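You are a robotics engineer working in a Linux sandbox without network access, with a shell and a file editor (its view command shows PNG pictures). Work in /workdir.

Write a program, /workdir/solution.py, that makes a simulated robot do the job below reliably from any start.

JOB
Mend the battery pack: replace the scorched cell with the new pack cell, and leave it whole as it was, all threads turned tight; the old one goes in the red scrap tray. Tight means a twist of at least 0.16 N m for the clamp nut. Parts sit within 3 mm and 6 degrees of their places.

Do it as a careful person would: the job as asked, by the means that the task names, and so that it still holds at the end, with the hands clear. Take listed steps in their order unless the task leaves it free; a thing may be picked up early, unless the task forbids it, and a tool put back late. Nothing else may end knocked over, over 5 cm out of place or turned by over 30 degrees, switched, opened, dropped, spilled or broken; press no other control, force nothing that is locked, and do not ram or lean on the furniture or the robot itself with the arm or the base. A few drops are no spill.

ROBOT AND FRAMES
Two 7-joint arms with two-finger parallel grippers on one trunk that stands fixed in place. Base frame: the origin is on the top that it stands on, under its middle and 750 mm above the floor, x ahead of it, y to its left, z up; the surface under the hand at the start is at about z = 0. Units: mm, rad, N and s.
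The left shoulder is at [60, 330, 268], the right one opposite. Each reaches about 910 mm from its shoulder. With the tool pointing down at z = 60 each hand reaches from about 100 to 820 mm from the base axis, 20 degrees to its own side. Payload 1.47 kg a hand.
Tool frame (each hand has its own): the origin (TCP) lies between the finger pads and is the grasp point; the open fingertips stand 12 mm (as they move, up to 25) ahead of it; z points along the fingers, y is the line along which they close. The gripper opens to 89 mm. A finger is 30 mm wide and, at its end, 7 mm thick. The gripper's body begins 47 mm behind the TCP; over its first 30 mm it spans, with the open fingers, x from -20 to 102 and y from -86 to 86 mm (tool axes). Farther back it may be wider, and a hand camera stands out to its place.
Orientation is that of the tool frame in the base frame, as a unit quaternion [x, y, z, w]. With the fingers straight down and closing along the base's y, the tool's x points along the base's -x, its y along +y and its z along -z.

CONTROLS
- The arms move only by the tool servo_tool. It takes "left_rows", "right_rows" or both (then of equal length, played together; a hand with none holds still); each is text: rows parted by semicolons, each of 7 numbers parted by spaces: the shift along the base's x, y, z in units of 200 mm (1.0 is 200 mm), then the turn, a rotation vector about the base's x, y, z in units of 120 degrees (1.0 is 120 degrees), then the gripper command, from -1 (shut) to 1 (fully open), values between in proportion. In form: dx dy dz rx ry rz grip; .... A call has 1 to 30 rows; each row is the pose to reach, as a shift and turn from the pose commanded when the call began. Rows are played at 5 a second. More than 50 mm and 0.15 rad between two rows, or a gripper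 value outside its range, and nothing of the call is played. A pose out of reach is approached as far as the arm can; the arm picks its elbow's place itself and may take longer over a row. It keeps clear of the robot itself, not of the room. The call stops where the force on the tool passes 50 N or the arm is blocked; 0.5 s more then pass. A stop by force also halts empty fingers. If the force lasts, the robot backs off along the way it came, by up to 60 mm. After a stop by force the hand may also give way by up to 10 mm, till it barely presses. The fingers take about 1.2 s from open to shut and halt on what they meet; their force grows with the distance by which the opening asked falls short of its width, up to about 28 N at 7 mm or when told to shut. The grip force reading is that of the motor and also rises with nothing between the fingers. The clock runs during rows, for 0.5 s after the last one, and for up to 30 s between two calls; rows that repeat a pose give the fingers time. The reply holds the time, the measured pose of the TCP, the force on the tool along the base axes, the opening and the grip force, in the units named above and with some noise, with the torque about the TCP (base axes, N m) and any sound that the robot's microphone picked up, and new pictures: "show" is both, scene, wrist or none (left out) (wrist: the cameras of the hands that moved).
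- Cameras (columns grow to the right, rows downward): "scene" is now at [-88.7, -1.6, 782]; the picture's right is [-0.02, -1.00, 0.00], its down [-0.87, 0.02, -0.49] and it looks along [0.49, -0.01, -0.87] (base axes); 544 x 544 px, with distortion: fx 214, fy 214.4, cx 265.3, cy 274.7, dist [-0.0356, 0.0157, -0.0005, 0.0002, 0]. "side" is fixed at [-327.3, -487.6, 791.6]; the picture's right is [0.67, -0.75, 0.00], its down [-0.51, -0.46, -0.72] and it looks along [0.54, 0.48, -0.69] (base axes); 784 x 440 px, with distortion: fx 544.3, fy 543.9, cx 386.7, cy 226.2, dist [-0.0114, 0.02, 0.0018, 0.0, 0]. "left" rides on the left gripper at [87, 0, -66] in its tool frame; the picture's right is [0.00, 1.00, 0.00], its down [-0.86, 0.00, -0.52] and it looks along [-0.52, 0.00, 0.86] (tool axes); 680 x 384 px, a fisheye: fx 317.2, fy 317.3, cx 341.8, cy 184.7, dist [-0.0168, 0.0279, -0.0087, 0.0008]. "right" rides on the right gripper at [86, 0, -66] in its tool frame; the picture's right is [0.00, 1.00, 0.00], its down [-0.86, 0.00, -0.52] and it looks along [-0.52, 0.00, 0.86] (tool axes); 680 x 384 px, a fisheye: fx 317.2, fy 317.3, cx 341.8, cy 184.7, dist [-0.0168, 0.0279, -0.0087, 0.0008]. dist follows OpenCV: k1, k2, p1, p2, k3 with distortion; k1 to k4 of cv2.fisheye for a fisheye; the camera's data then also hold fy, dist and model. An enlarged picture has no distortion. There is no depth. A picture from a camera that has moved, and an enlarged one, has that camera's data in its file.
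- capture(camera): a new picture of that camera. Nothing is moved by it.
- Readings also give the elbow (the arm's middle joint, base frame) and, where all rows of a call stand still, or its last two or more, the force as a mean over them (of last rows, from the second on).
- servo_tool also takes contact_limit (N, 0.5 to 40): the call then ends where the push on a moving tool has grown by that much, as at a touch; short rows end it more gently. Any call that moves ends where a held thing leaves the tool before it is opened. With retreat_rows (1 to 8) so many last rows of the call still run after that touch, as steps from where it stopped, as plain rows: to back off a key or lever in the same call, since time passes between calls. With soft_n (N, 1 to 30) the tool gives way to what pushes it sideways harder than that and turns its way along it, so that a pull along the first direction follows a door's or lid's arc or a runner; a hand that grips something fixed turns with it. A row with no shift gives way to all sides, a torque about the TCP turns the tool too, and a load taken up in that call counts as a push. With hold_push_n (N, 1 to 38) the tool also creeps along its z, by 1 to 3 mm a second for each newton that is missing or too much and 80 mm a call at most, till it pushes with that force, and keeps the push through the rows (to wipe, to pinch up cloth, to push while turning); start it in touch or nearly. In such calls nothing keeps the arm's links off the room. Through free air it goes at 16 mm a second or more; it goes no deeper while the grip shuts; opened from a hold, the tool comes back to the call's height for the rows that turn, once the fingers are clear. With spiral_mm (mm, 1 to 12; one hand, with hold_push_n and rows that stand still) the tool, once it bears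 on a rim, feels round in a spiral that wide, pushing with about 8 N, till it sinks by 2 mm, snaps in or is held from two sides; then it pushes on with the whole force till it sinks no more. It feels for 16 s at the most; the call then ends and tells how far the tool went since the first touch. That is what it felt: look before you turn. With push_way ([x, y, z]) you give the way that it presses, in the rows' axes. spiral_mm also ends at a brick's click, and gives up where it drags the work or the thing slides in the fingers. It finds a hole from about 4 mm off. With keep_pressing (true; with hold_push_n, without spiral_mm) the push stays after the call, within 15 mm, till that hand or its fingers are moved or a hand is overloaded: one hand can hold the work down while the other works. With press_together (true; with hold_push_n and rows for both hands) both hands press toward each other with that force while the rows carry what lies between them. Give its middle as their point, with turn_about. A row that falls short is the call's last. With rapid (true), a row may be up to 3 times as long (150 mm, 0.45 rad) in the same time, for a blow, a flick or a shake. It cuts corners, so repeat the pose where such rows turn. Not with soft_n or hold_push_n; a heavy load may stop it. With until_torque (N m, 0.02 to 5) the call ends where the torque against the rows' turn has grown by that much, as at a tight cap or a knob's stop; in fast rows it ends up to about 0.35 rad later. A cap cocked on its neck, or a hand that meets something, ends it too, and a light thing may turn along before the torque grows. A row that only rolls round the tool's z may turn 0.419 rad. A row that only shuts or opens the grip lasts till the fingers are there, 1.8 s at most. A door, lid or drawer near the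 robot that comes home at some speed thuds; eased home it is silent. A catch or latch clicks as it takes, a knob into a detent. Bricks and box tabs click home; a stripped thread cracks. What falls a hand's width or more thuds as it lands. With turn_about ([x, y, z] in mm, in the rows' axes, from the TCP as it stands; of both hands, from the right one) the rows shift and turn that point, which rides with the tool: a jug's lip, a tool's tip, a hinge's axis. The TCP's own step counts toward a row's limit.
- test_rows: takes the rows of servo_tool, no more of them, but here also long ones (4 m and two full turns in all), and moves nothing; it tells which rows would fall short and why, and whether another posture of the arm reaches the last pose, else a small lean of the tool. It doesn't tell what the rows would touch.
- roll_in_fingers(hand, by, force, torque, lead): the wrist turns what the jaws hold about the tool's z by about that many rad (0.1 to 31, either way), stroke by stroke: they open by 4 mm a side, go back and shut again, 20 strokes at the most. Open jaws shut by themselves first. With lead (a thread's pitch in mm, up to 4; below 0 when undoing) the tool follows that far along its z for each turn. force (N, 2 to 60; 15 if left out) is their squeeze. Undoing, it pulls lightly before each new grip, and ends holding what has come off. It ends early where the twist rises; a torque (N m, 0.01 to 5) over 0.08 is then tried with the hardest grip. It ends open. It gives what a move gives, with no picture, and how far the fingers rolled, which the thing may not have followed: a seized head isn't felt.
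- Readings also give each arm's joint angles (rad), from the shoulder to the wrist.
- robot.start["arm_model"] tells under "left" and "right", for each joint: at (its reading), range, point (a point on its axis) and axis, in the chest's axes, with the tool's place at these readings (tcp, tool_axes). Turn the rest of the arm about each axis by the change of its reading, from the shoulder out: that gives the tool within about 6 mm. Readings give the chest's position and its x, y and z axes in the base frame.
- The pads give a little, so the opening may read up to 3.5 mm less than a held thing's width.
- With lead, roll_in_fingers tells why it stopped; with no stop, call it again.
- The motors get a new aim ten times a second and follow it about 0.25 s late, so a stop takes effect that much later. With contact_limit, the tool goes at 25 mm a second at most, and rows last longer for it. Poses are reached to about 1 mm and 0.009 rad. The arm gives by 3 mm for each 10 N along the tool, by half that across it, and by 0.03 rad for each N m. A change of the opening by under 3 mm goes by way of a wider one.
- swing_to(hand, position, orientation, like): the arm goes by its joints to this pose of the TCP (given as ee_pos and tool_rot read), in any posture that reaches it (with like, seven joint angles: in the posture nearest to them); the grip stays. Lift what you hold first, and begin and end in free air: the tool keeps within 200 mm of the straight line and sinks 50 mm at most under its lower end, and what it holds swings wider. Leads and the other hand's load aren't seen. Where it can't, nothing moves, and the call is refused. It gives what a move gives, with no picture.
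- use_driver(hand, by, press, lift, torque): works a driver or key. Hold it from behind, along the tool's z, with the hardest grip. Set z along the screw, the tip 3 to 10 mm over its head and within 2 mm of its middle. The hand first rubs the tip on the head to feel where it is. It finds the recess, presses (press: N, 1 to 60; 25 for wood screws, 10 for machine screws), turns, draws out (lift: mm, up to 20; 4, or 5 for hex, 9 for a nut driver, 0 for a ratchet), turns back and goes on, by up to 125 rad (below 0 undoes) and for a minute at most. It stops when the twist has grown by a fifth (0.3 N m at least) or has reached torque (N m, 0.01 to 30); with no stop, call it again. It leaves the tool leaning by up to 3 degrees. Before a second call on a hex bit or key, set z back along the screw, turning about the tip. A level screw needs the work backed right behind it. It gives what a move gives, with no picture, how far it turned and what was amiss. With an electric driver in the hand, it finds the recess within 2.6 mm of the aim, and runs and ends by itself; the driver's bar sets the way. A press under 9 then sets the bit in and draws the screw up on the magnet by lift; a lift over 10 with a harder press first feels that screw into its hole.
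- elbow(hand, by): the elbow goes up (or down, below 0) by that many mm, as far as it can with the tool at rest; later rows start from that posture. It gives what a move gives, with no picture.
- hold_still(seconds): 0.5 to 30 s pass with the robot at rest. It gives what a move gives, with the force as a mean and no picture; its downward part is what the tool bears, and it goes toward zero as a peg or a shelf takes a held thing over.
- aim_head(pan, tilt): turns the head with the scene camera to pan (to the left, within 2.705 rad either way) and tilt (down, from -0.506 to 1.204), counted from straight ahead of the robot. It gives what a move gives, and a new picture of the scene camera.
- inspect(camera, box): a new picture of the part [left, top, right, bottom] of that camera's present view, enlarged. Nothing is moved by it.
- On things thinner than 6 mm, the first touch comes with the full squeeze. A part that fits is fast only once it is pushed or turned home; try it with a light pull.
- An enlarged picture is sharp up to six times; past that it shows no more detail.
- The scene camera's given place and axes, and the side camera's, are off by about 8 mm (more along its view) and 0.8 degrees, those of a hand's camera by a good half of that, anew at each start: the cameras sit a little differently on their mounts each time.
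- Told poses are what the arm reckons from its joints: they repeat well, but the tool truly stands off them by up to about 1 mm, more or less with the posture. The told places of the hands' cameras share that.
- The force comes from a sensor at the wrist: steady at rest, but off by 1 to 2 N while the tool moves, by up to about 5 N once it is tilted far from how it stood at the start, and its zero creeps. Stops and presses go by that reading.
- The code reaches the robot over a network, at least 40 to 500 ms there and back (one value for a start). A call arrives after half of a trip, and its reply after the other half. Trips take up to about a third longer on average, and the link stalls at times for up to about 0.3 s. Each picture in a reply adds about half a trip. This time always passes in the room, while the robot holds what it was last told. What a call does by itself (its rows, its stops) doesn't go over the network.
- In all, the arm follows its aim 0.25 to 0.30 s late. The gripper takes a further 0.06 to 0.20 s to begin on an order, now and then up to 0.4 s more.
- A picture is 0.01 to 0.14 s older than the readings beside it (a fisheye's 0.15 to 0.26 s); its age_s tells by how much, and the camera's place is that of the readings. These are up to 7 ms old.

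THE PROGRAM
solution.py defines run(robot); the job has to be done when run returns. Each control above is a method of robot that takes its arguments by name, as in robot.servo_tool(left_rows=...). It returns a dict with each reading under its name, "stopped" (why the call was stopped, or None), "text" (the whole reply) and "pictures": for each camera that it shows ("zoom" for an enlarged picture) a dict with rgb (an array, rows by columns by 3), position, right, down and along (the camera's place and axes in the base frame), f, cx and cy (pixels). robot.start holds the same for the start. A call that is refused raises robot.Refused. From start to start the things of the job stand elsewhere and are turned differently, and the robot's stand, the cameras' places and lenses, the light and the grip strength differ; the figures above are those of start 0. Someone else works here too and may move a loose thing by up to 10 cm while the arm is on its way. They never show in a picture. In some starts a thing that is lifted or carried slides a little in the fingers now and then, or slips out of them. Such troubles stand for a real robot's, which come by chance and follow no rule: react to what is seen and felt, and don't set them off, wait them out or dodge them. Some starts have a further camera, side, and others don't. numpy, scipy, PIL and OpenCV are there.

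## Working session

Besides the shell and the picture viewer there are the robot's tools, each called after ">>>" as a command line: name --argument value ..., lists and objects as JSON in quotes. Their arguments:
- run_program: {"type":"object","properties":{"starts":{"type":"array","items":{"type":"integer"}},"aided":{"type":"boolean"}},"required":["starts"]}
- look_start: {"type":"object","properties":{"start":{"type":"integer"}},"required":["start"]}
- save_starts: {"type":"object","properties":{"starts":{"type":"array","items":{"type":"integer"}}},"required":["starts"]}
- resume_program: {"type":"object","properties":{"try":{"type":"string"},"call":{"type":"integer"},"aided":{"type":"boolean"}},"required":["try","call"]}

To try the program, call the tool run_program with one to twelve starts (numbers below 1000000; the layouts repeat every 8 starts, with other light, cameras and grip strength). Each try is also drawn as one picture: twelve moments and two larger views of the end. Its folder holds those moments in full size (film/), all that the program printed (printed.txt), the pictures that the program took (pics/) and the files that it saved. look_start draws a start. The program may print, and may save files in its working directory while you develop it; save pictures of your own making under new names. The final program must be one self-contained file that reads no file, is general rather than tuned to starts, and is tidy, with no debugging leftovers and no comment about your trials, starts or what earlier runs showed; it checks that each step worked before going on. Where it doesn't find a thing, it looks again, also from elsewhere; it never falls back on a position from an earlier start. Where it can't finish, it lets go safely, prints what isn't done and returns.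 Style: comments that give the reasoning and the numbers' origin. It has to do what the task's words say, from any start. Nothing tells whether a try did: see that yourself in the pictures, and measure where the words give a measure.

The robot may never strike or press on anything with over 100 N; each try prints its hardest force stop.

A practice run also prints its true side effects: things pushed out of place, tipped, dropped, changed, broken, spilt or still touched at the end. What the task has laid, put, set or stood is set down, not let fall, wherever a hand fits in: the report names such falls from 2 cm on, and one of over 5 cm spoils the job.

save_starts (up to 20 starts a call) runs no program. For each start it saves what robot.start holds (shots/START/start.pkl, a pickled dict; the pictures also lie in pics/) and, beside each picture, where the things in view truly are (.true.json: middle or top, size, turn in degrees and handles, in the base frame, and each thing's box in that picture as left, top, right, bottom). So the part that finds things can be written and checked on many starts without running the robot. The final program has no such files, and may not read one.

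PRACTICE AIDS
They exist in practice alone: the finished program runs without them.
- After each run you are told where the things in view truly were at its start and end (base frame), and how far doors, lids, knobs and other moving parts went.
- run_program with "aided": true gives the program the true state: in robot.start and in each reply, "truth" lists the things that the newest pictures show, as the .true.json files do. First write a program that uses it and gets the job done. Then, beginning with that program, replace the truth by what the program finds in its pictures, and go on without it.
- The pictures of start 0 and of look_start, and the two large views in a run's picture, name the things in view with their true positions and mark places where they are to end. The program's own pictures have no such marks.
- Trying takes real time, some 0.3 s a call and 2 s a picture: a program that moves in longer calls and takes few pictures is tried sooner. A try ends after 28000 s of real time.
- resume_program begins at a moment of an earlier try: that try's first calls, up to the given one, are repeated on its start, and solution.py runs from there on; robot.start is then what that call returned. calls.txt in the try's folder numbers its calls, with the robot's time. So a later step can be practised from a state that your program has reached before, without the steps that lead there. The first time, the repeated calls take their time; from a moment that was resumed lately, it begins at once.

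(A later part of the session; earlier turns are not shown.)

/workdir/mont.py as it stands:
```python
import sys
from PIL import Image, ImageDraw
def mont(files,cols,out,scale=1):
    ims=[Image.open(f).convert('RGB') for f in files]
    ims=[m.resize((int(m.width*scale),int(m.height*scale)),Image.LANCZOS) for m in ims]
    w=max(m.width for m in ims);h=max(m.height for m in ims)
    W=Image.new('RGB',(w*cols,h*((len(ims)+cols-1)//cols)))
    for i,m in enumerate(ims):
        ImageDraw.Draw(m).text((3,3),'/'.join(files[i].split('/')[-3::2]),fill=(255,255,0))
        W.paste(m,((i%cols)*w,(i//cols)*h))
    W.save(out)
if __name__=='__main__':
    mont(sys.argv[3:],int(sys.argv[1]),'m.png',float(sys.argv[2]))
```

View /workdir/m.png

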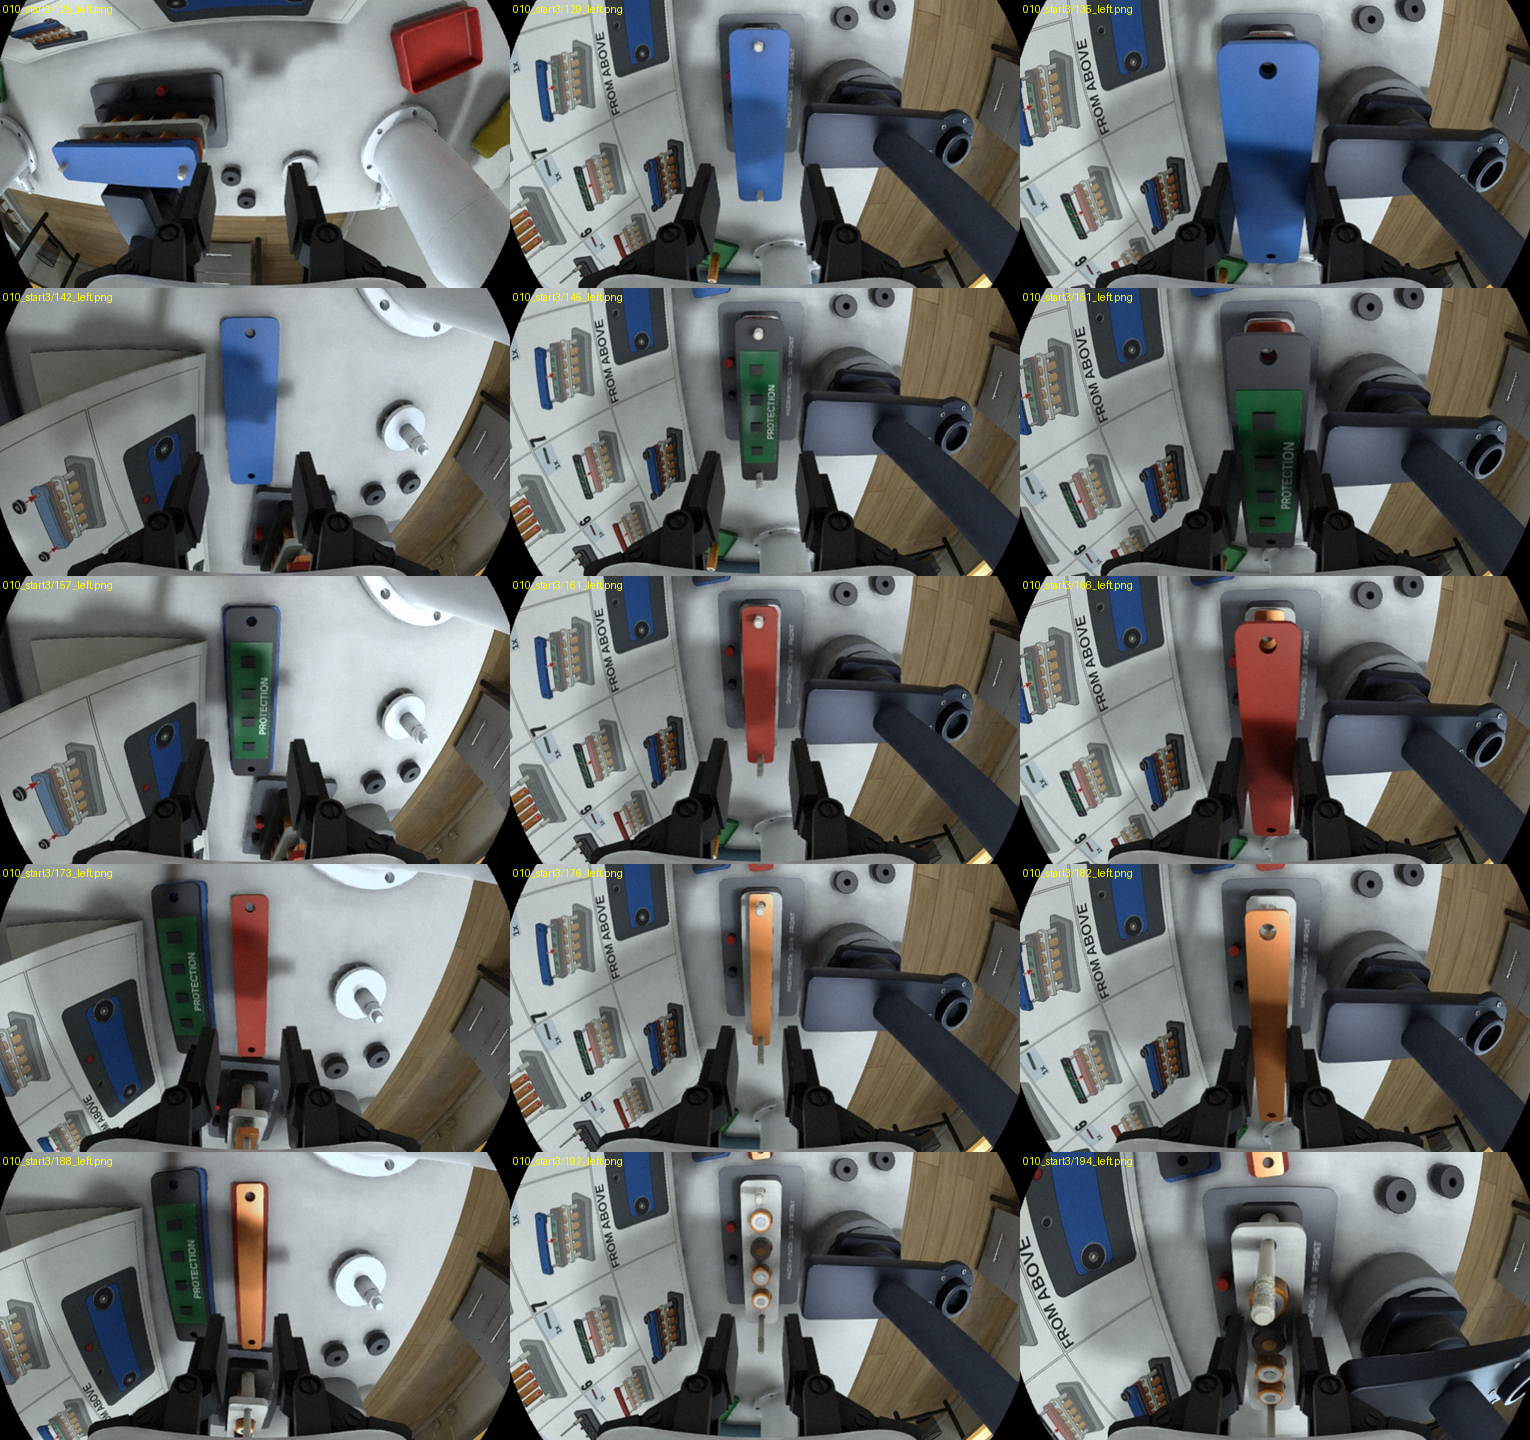

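```bash
cd /workdir && ls runs/014_start3/pics/*.png | xargs -n1 basename | tr '\n' ' '; python3 mont.py 3 0.8 runs/014_start3/pics/15[23]*right.png runs/009_start3/pics/078*.png runs/011_start3/pics/{217_left,223_left,230_left,233_left,203_left}.png runs/010_start3/pics/200_left.png runs/011_start3/pics/{228_zoom,218_zoom}.png
```

```text
000_left.png 000_right.png 000_scene.png 000_side.png 001_scene.png 130_scene.png 166_right.png 168_right.png 171_right.png 175_right.png 179_right.png 183_right.png 187_right.png 191_right.png 195_right.png 199_right.png 203_right.png 207_right.png 209_right.png 210_right.png 211_right.png 212_right.png 214_right.png 215_right.png 216_right.png 217_right.png 218_right.png 219_right.png 220_right.png 221_right.png 223_right.png 224_right.png Traceback (most recent call last):
  File "/workdir/mont.py", line 13, in <module>
    mont(sys.argv[3:],int(sys.argv[1]),'m.png',float(sys.argv[2]))
    ~~~~^^^^^^^^^^^^^^^^^^^^^^^^^^^^^^^^^^^^^^^^^^^^^^^^^^^^^^^^^^
  File "/workdir/mont.py", line 4, in mont
    ims=[Image.open(f).convert('RGB') for f in files]
         ~~~~~~~~~~^^^
    fp = builtins.open(filename, "rb")
FileNotFoundError: [Errno 2] No such file or directory: 'runs/014_start3/pics/15[23]*right.png'
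```

View /workdir/m.png

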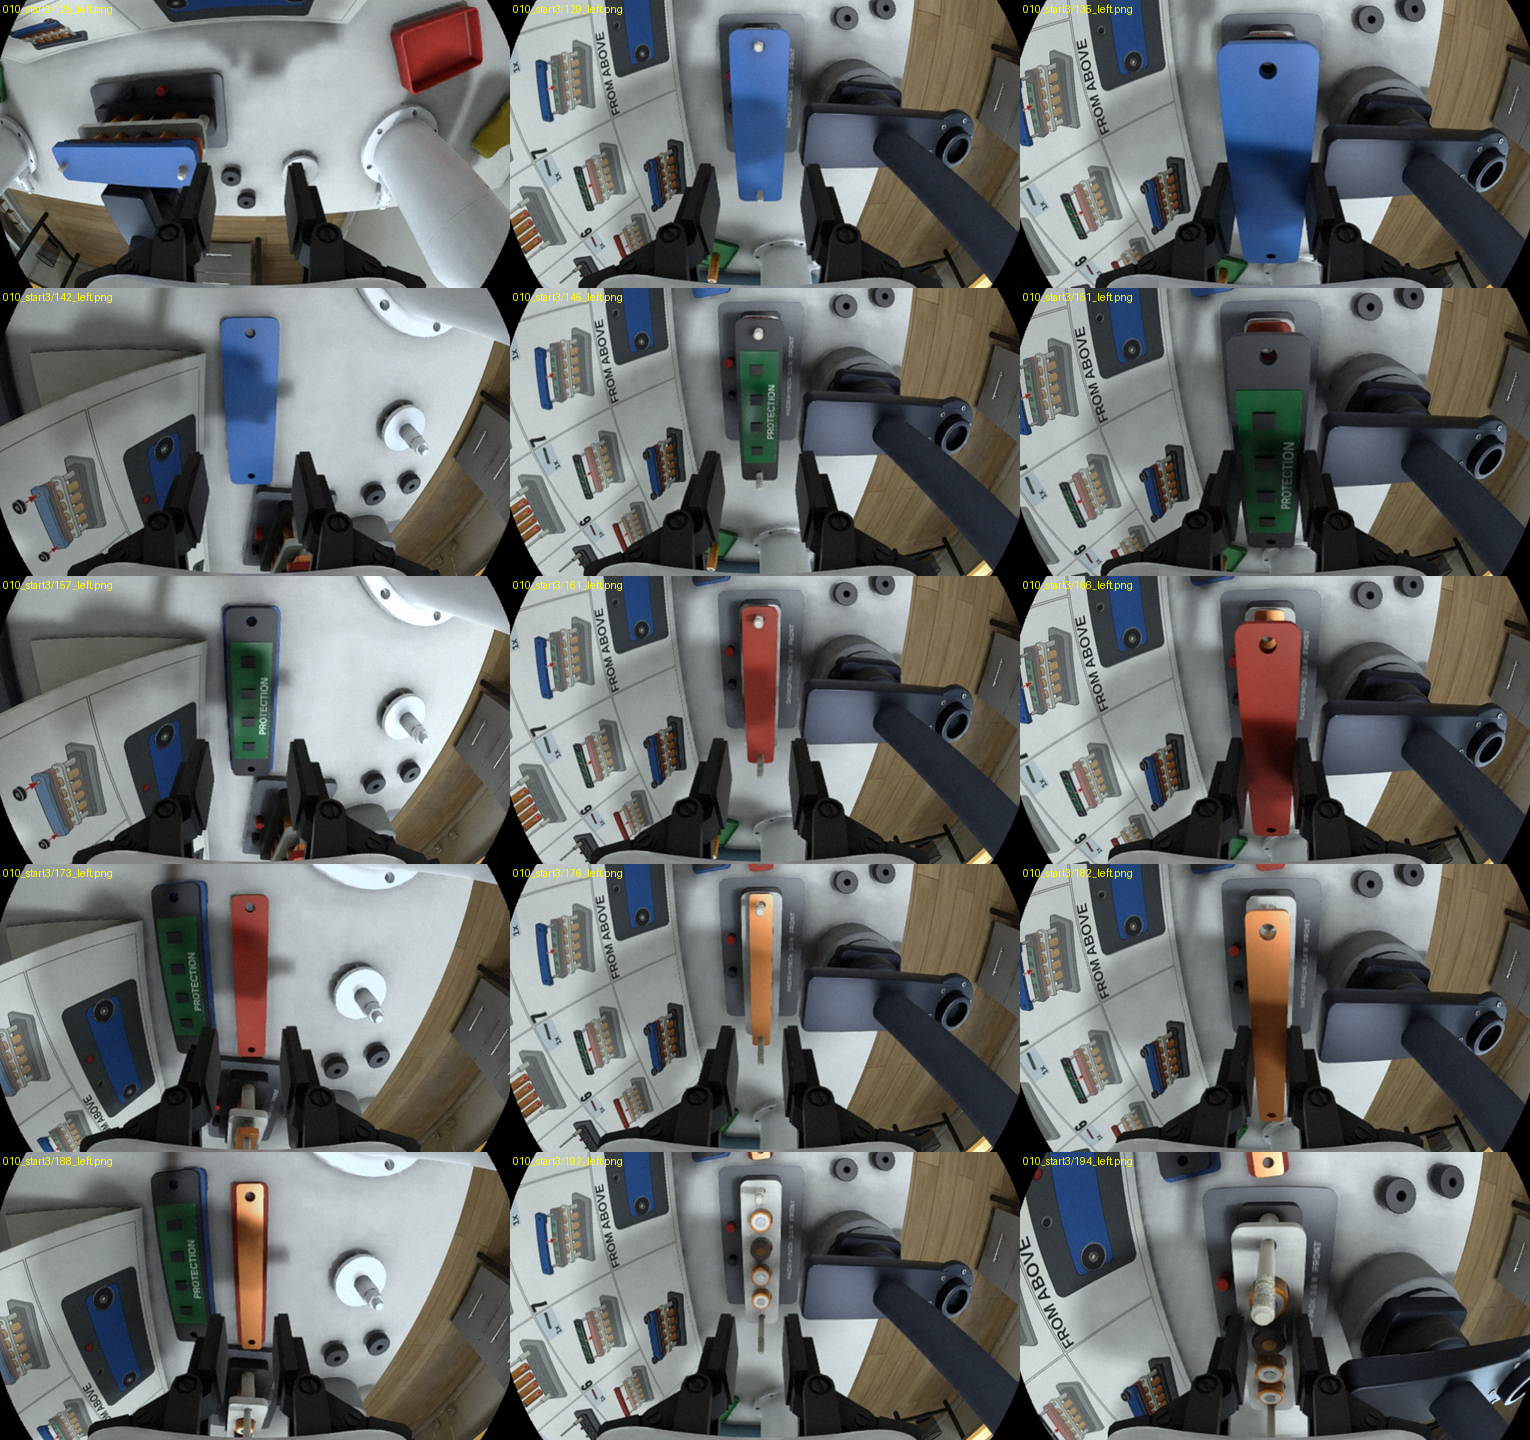

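```bash
cd /workdir && python3 mont.py 3 0.7 runs/014_start3/pics/16[68]*right.png runs/011_start3/pics/{217_left,223_left,233_left}.png runs/010_start3/pics/200_left.png  runs/009_start3/pics/078*.png runs/011_start3/pics/{228_zoom,218_zoom}.png
```

```text
(no output)
```

View /workdir/m.png

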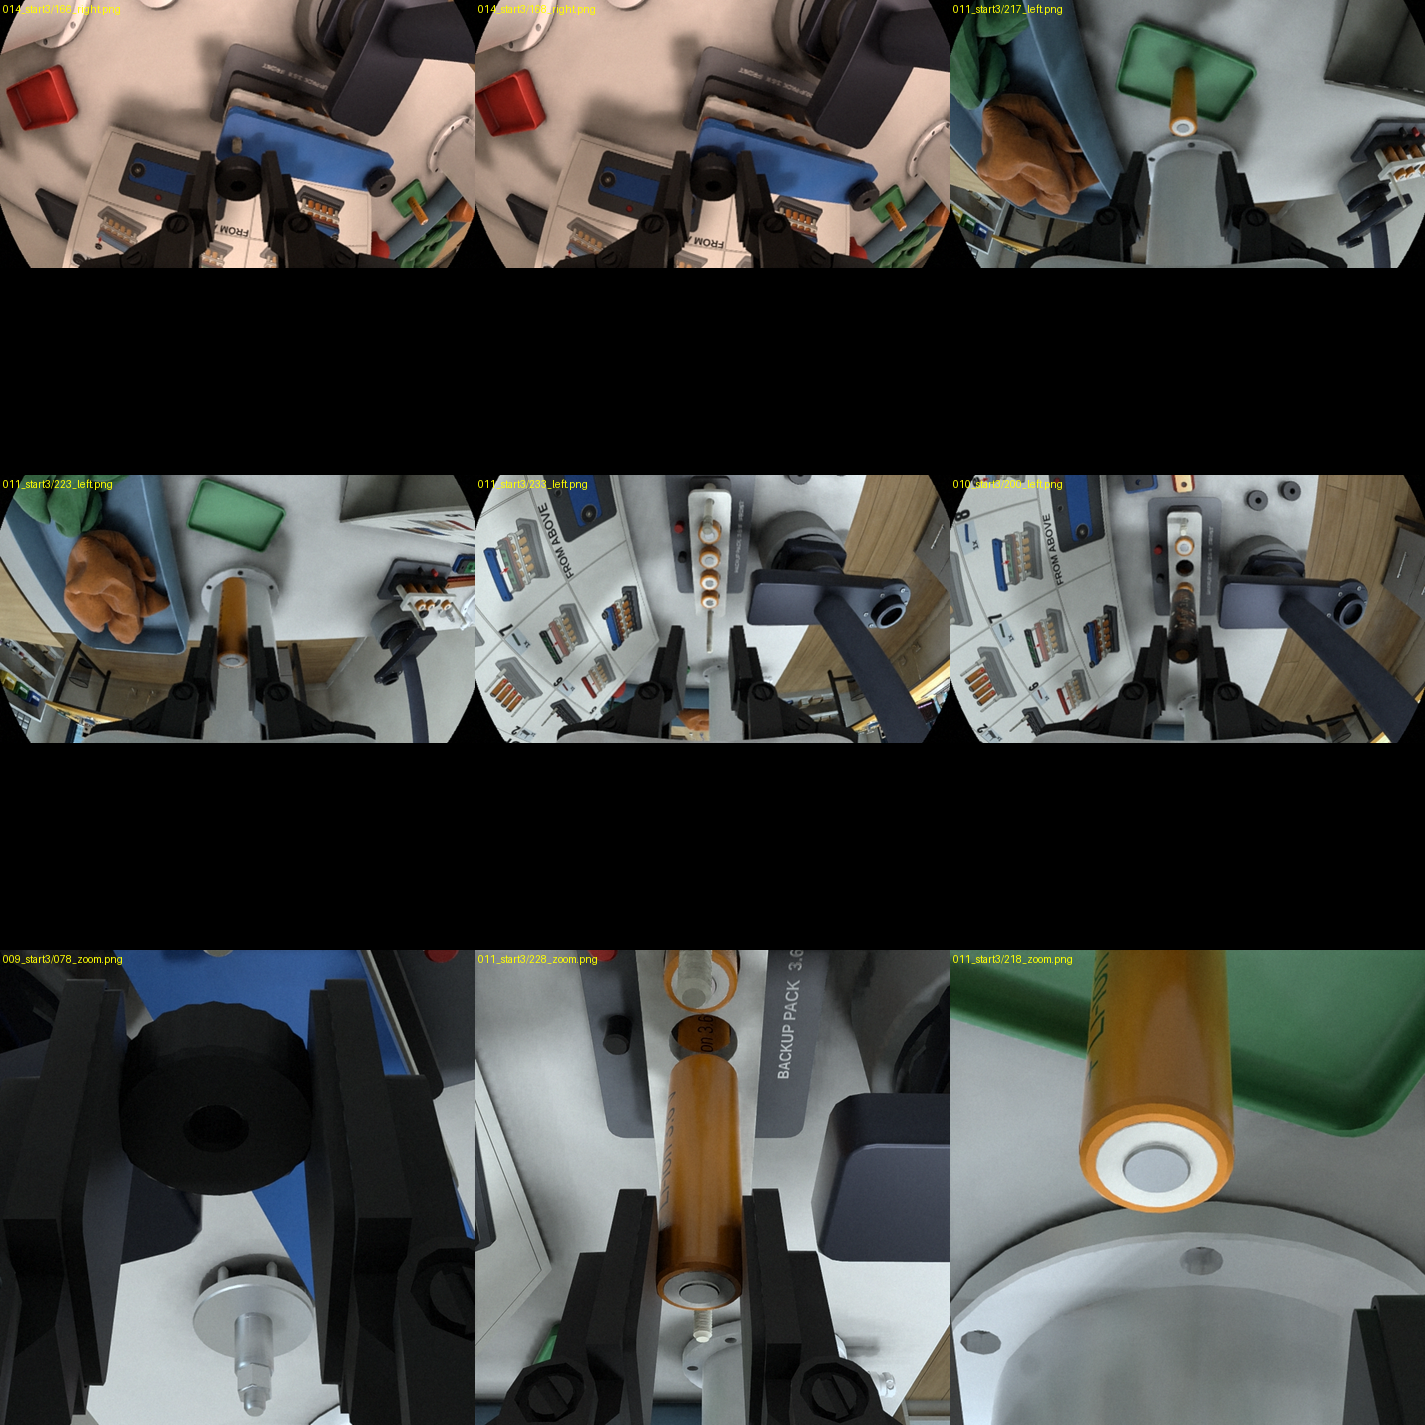

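```bash
cd /workdir && cat > a1.py <<'EOF'
import numpy as np, cv2, time, json
T0=time.time()
from scipy.spatial.transform import Rotation as Rot
np.set_printoptions(precision=1,suppress=True,linewidth=200)
Z=np.array([0,0,1.]);rad=np.radians
DOWN=Rot.from_quat([0,1,0,0])
def rot(yaw,lean=0): return Rot.from_rotvec([0,0,yaw])*DOWN*Rot.from_rotvec([0,lean,0])
def wrap(a,p=2*np.pi): return (a+p/2)%p-p/2
class Lost(Exception): pass
class Quit(Exception): pass
LOG=[]
class Arm:
    def __init__(s,robot,side):
        s.robot=robot;s.side=side;s.take(robot.start);s.cp=s.p.copy();s.cR=s.R;s.g=88;s.yaw=0;s.lean=0;s.held=None
    def take(s,r):
        k=s.side+'_'
        s.r=r;s.p=np.array(r[k+'ee_pos']);s.R=Rot.from_quat(r[k+'tool_rot']);s.f=np.array(r.get(k+'mean force',r[k+'force']));s.t=np.array(r[k+'torque']);s.w=r[k+'gripper_width'];s.q=np.array(r[k+'joint angles'])
    def path(s,ways,step=40,tstep=0.14,hold=0,**kw):
        rows=[];a=np.r_[s.cp,s.yaw,s.lean];g=s.g
        for w in ways:
            b=np.r_[w.get('p',a[:3]),w.get('yaw',a[3]),w.get('lean',a[4])];g=w.get('g',g)
            n=int(max(1,np.ceil(np.linalg.norm((b-a)[:3])/step),np.ceil(np.hypot(*(b-a)[3:])/tstep)))
            rows+=[(a+(b-a)*i/n,g) for i in range(1,n+1)];a=b
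        rows+=[rows[-1]]*hold
        while rows:
            n=next((i for i,(v,g) in enumerate(rows) if i==30 or (abs(v[3]-s.yaw)>2.9 and tstep<0.15)),len(rows))
            now,rows=rows[:n],rows[n:]
            def turn(v): return Z*(v[3]-s.yaw) if tstep>0.15 else (rot(*v[3:])*s.cR.inv()).as_rotvec()
            txt=';'.join(' '.join('%.5f'%x for x in [*((v[:3]-s.cp)/200),*(turn(v)/rad(120)),np.clip(g/44.5-1,-1,1)]) for v,g in now)
            r=s.robot.servo_tool(**{s.side+'_rows':txt},**kw);s.take(r)
            v,s.g=now[-1];p0=s.cp;y0=s.yaw
            s.cR=Rot.from_rotvec(turn(v))*s.cR;s.cp=v[:3].copy();s.yaw,s.lean=v[3:]
            short=np.linalg.norm(s.p-s.cp)>4 or (s.R*s.cR.inv()).magnitude()>0.06
            print(s.robot._n,int(time.time()-T0),'t',r['time'],s.side[0],s.p,'yaw %.0f'%np.degrees(s.yaw),'e',s.p-s.cp,'f',s.f,'tq',s.t[2],'w',s.w,'gf',r[s.side+'_grasp_force'],'q',s.q,(r['stopped'] or '')[:100],[l for l in r['text'].split('\n') if not l.startswith(('left','right','chest','head','time','stopped'))] or '')
            if r['stopped'] or short or 'hold_push_n' in kw:
                d=s.cp-p0
                if r['stopped'] and "row's line" in r['stopped'] and d@d>0: s.cp=p0+d*((s.p-p0)@d)/(d@d)
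                else:
                    s.cp=s.p.copy();s.cR=s.R;y=s.R.apply([0,1,0]);m=(y0+s.yaw)/2;s.yaw=m+wrap(np.arctan2(-y[0],y[1])-m)
            if s.held and s.g==0 and s.w<8: print('TROUBLE lost',s.held,r['text'][-300:]);raise Lost
            if r['stopped']: return r
            if short and 'hold_push_n' not in kw: print('TROUBLE short');raise Quit
        return r
    def move(s,p=None,yaw=None,lean=None,g=None,**kw):
        return s.path([{k:v for k,v in dict(p=p,yaw=yaw,lean=lean,g=g).items() if v is not None}],**kw)
    def look(s,tag,box=None):
        r=s.robot.capture(camera=s.side) if box is None else s.robot.inspect(camera=s.side,box=box)
        s.truth=r.get('truth') or s.truth
        c=list(r['pictures'].values())[0];n='v%03d_%s'%(len(LOG),tag);LOG.append(n)
        cv2.imwrite(n+'.png',c['rgb'][...,::-1])
        json.dump({**{k:(v.tolist() if hasattr(v,'tolist') else v) for k,v in c.items() if k!='rgb'},'tcp':s.p.tolist(),'quat':s.R.as_quat().tolist(),'w':s.w,'truth':s.truth,'side':s.side},open(n+'.json','w'))
        if s.held and box is None:
            t=s.find(s.held,s.p);print('   INHAND',tag,s.R.inv().apply(t['c']-s.p),'yaw %.0f'%np.degrees(wrap(rad(t['yaw'])-s.yaw)),'tilt',t['tilt'])
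    def find(s,name,near):
        ts=[dict(t,c=np.array(t.get('centre',t.get('top')),float)) for t in s.truth if t['name']==name]
        if not ts: print('TROUBLE unseen',name);raise Quit
        return min(ts,key=lambda t:np.linalg.norm(t['c']-near))
def at(p,z): return np.array([p[0],p[1],z],float)
PLATES=[('pack lid',40,97,10),('protection board',34,89,8),('pressure pad',26,81,8),('copper bus bar',18,75,6)]
GATE=[(165,-190),(225,-300),(260,-360)]
def run(robot):
    L=Arm(robot,'left');R=Arm(robot,'right')
    try: job(robot,L,R)
    except (Lost,Quit):
        for A in (L,R):
            n=A.held;A.held=None
            if n:
                robot.hold_still(seconds=2);A.look('lost');print([t for t in A.truth if t['name']==n])
                print([t for t in robot.capture(camera='scene')['truth'] if t['name']==n])
    print(' '*2000)
def job(robot,L,R):
    robot.aim_head(pan=0,tilt=1.2)
    L.move([400,330,400],rad(90))
    R.path([dict(p=[400,-330,380],yaw=rad(-90)),dict(p=[330,-370,300],yaw=rad(-180))],hold=1);R.look('survey')
    tray=R.find('red scrap tray',R.p)
    T=robot.capture(camera='scene')['truth']
    for b in ([150,215,250,315],[220,215,320,315],[300,190,420,310]): robot.inspect(camera='scene',box=b)
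    R.truth=T;P=R.find('battery pack base',R.p);C=P['c'];Y=rad(P['yaw']);cell=R.find('pack cell',np.array([200,330,0]))['c']
    def pack(A,tag):
        nonlocal C,Y,U
        A.look(tag);t=A.find('battery pack base',C)
        if np.linalg.norm(t['c']-C)>5: print('TROUBLE pack moved',C,t['c'])
        C=t['c'];Y=rad(t['yaw']);U=np.array([np.cos(Y),np.sin(Y),0])
    U=None
    for A,sg in ((L,1),(R,-1)):
        y0=Y+np.pi*(sg>0)
        A.path([dict(p=[220,sg*200,310],yaw=y0+sg*0.5),dict(p=at(C,260),yaw=y0)],hold=1);pack(A,'cal0'+A.side)
        for k,dy in enumerate((0,1.45,2.9,-1.45)):
            A.move(at(C,195),y0+sg*dy,hold=1);pack(A,'cal%d'%(k+1)+A.side)
        if A is L: L.path([dict(p=at(C,260),yaw=y0),dict(p=[220,200,310]),dict(p=[330,330,330],yaw=rad(150))])
    S=rad(270)
    def out(spot,z=155): R.path([dict(p=at(g,z),yaw=rad(-90)) for g in GATE]+[dict(p=at(spot,z))],hold=1)
    def back(p,yaw,z=155): R.path([dict(p=at(g,z),yaw=rad(-90)) for g in GATE[::-1]]+[dict(p=p,yaw=yaw)],hold=1)
    def put(spot,z,w,tag):
        R.look('carried_'+tag);R.move(at(spot,z+12));R.move(at(spot,z-4),step=2,contact_limit=3);R.held=None;R.move(g=w+9);R.move(at(spot,z+70),hold=1);R.look('parked_'+tag)
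    def get(name,spot,z,w,tag,round=False):
        out(spot);R.move(at(spot,z+90),g=w+16,hold=1)
        for k in range(3):
            R.look('fetch_'+tag);t=R.find(name,at(spot,z-20))
            moved=np.linalg.norm((t['c']-at(spot,0))[:2])>8
            if moved: print('TROUBLE moved',name,spot,t)
            spot=t['c'];yaw=R.yaw if round else R.yaw+wrap(rad(t['yaw'])-R.yaw,np.pi);z=t['foot_top_z'][0]+(28 if round else 26.3)
            if k and not moved: break
            R.move(at(spot,z+(90 if moved else 35)),yaw,hold=1)
        R.move(at(spot,z+20),yaw);R.move(at(spot,z),step=4,contact_limit=4);R.move(g=0);R.held=name
        R.move(at(spot,z+30),step=15,hold=1);R.look('held_'+tag)
        if round: R.look('heldz_'+tag,[270,180,410,320])
        R.move(at(spot,155))
    def off(A):
        t=A.find(A.held,A.p);return (t['c']-A.p)*[1,1,0]
    nuts=[(340,-470),(410,-470)]
    for k,s in enumerate((1,-1)):
        if k: back(at(C,195),Y)
        else: R.move(at(C,195),Y,hold=1)
        pack(R,'nuts%d'%k);N=C+64*s*U
        R.move(at(N,170),Y-S/2-0.15,g=36);R.move(at(N,134),step=10,contact_limit=4)
        for j in range(9):
            R.path(([dict(g=34),dict(yaw=R.yaw-S)] if j else [])+[dict(g=0),dict(p=R.cp+Z*0.75,yaw=R.yaw+(0 if j else S))],tstep=0.4)
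        R.move(at(N,160),step=3,contact_limit=4);R.held='clamp nut';R.look('held_nut');R.look('heldz_nut',[270,180,410,320])
        out(nuts[k]);put(nuts[k],28,26,'nut')
    piles=[(325,-360),(400,-360)];hs=[0,10,0,8]
    for k,(name,w,z,h) in enumerate(PLATES):
        tag=name.split()[-1];back(at(C,195),Y,170);pack(R,'top_'+tag)
        R.move(at(C,z+45),Y,g=w+7);R.move(at(C,z+25.9),step=4,contact_limit=4);R.move(g=0);R.held=name
        R.move(at(C,155),step=8,hold=1);R.look('held_'+tag);out(piles[k//2]);put(piles[k//2],26+hs[k],w,tag)
    back(at(C,195),Y,170);pack(R,'top_cells');b=R.find('scorched cell',C)['c'];slot=13*(2*round(((b-C)@U/13-1)/2)+1);print('slot',slot)
    R.move(at(C,155),Y,g=26,hold=1);pack(R,'near_cells');b=C+slot*U
    R.move(at(b,150));R.move(at(b,110));R.move(at(b,90.5),step=4,contact_limit=4);R.move(g=0);R.held='scorched cell';R.move(at(b,165),step=10);R.move(at(b,210),hold=1);R.look('held_old')
    a=rad(tray['yaw']);ax=np.array([[np.cos(a),np.sin(a),0],[-np.sin(a),np.cos(a),0]]);print(tray)
    spot=max((tray['c']+np.array([i*35,j*14])@ax for i in(-1,1) for j in(-1,1)),key=lambda p:np.hypot(p[0]-60,p[1]+330))
    R.path([dict(p=[165,-190,210]),dict(p=[225,-290,170],yaw=rad(-140)),dict(p=at(spot,135),yaw=rad(-190))],hold=1);R.look('carried_old')
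    R.move(at(spot,96));R.move(at(spot,80),step=2,contact_limit=2);R.held=None;R.move(g=32);R.move(at(spot,150),hold=1);R.look('parked_old');R.move([330,-370,300],rad(-180),hold=1);R.look('survey2')
    ln=rad(-15);o=lambda:-rot(L.yaw,ln).apply([0,0,25])
    L.move(at(cell,200),rad(180),ln,g=40,hold=1)
    for k in range(3):
        L.look('new');t=L.find('pack cell',cell);moved=np.linalg.norm(t['c']-cell)>5;cell=t['c']
        if moved: print('TROUBLE moved',t)
        if k and not moved: break
        L.move(at(cell,125),hold=1)
    L.move(at(cell,80)+o());L.move(at(cell,57)+o(),contact_limit=3,step=5);L.move(g=0);L.held='pack cell'
    L.move(at(cell,110)+o(),step=10,hold=1);L.look('held_new');L.look('heldz_new',[230,100,450,320])
    L.path([dict(p=at(cell,200)),dict(p=[175,190,215],yaw=Y+np.pi),dict(p=at(C+[35,0,0],215))],hold=1);pack(L,'hole');b=C+slot*U
    L.move(at(b,190)+o(),Y+np.pi);L.move(at(b,135)+o(),hold=1);L.look('over_new');L.look('overz_new',[230,100,450,320])
    def insert(A,p,slack):
        for k in range(3):
            A.move(p,step=2,contact_limit=5+2*k)
            if A.p[2]<p[2]+slack: return
            print('TROUBLE stuck',A.held,k)
            if k==1: A.move(hold=2,hold_push_n=8,spiral_mm=3,push_way=[0,0,-1]);p=at(A.cp,p[2])
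        raise Quit
    insert(L,at(b,69.5)+o(),3);L.held=None;L.move(g=25);L.move(at(b,190),hold=1);L.look('done_new')
    L.path([dict(p=at(C,260),lean=0),dict(p=[220,200,310]),dict(p=[330,330,330],yaw=rad(150))])
    R.move([260,-360,200],rad(-90))
    for k,(name,w,z,h) in list(enumerate(PLATES))[::-1]:
        tag=name.split()[-1];get(name,piles[k//2],26+hs[k],w,tag);back(at(C+[45,0,0],185),Y);pack(R,'beside_'+tag);p=C-off(R)
        R.move(at(p,150),Y,hold=1);R.look('over_'+tag);insert(R,at(p,z+23),7);R.held=None;R.move(g=w+7);R.move(at(C,195),hold=1);pack(R,'done_'+tag)
    for k,s in enumerate((-1,1)):
        get('clamp nut',nuts[k],28,26,'nut',True);back(at(C+[45,0,0],195),Y,170);pack(R,'beside_nut');N=C+64*s*U
        R.move(at(N,170),Y+S/2-0.15);R.move(at(N,152),hold=1);R.look('over_nut');R.look('overz_nut',[270,180,410,320]);p=N-off(R)
        R.move(at(p,152));R.move(at(p,138),step=1,contact_limit=3);R.held=None;R.move(R.cp-Z)
        for j in range(14):
            if j: R.path([dict(g=34),dict(yaw=R.yaw+S,p=at(N,R.cp[2])),dict(g=0)],tstep=0.4)
            r=R.move(R.cp-Z*0.75,R.yaw-S,tstep=0.4,until_torque=0.15)
            if r['stopped']: break
        R.path([dict(g=34),dict(yaw=Y+1),dict(g=0)],tstep=0.4)
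        for j in range(16):
            R.move(yaw=R.yaw-0.12)
            if R.t[2]>0.25: break
        R.move(g=36);R.move(at(N,170));R.move(at(C,195),Y,hold=1);pack(R,'done_nut');print(R.find('clamp nut',N))
    print('FINISHED')
EOF
cp a1.py solution.py; python3 -c "import solution"
```

```text
(no output)
```

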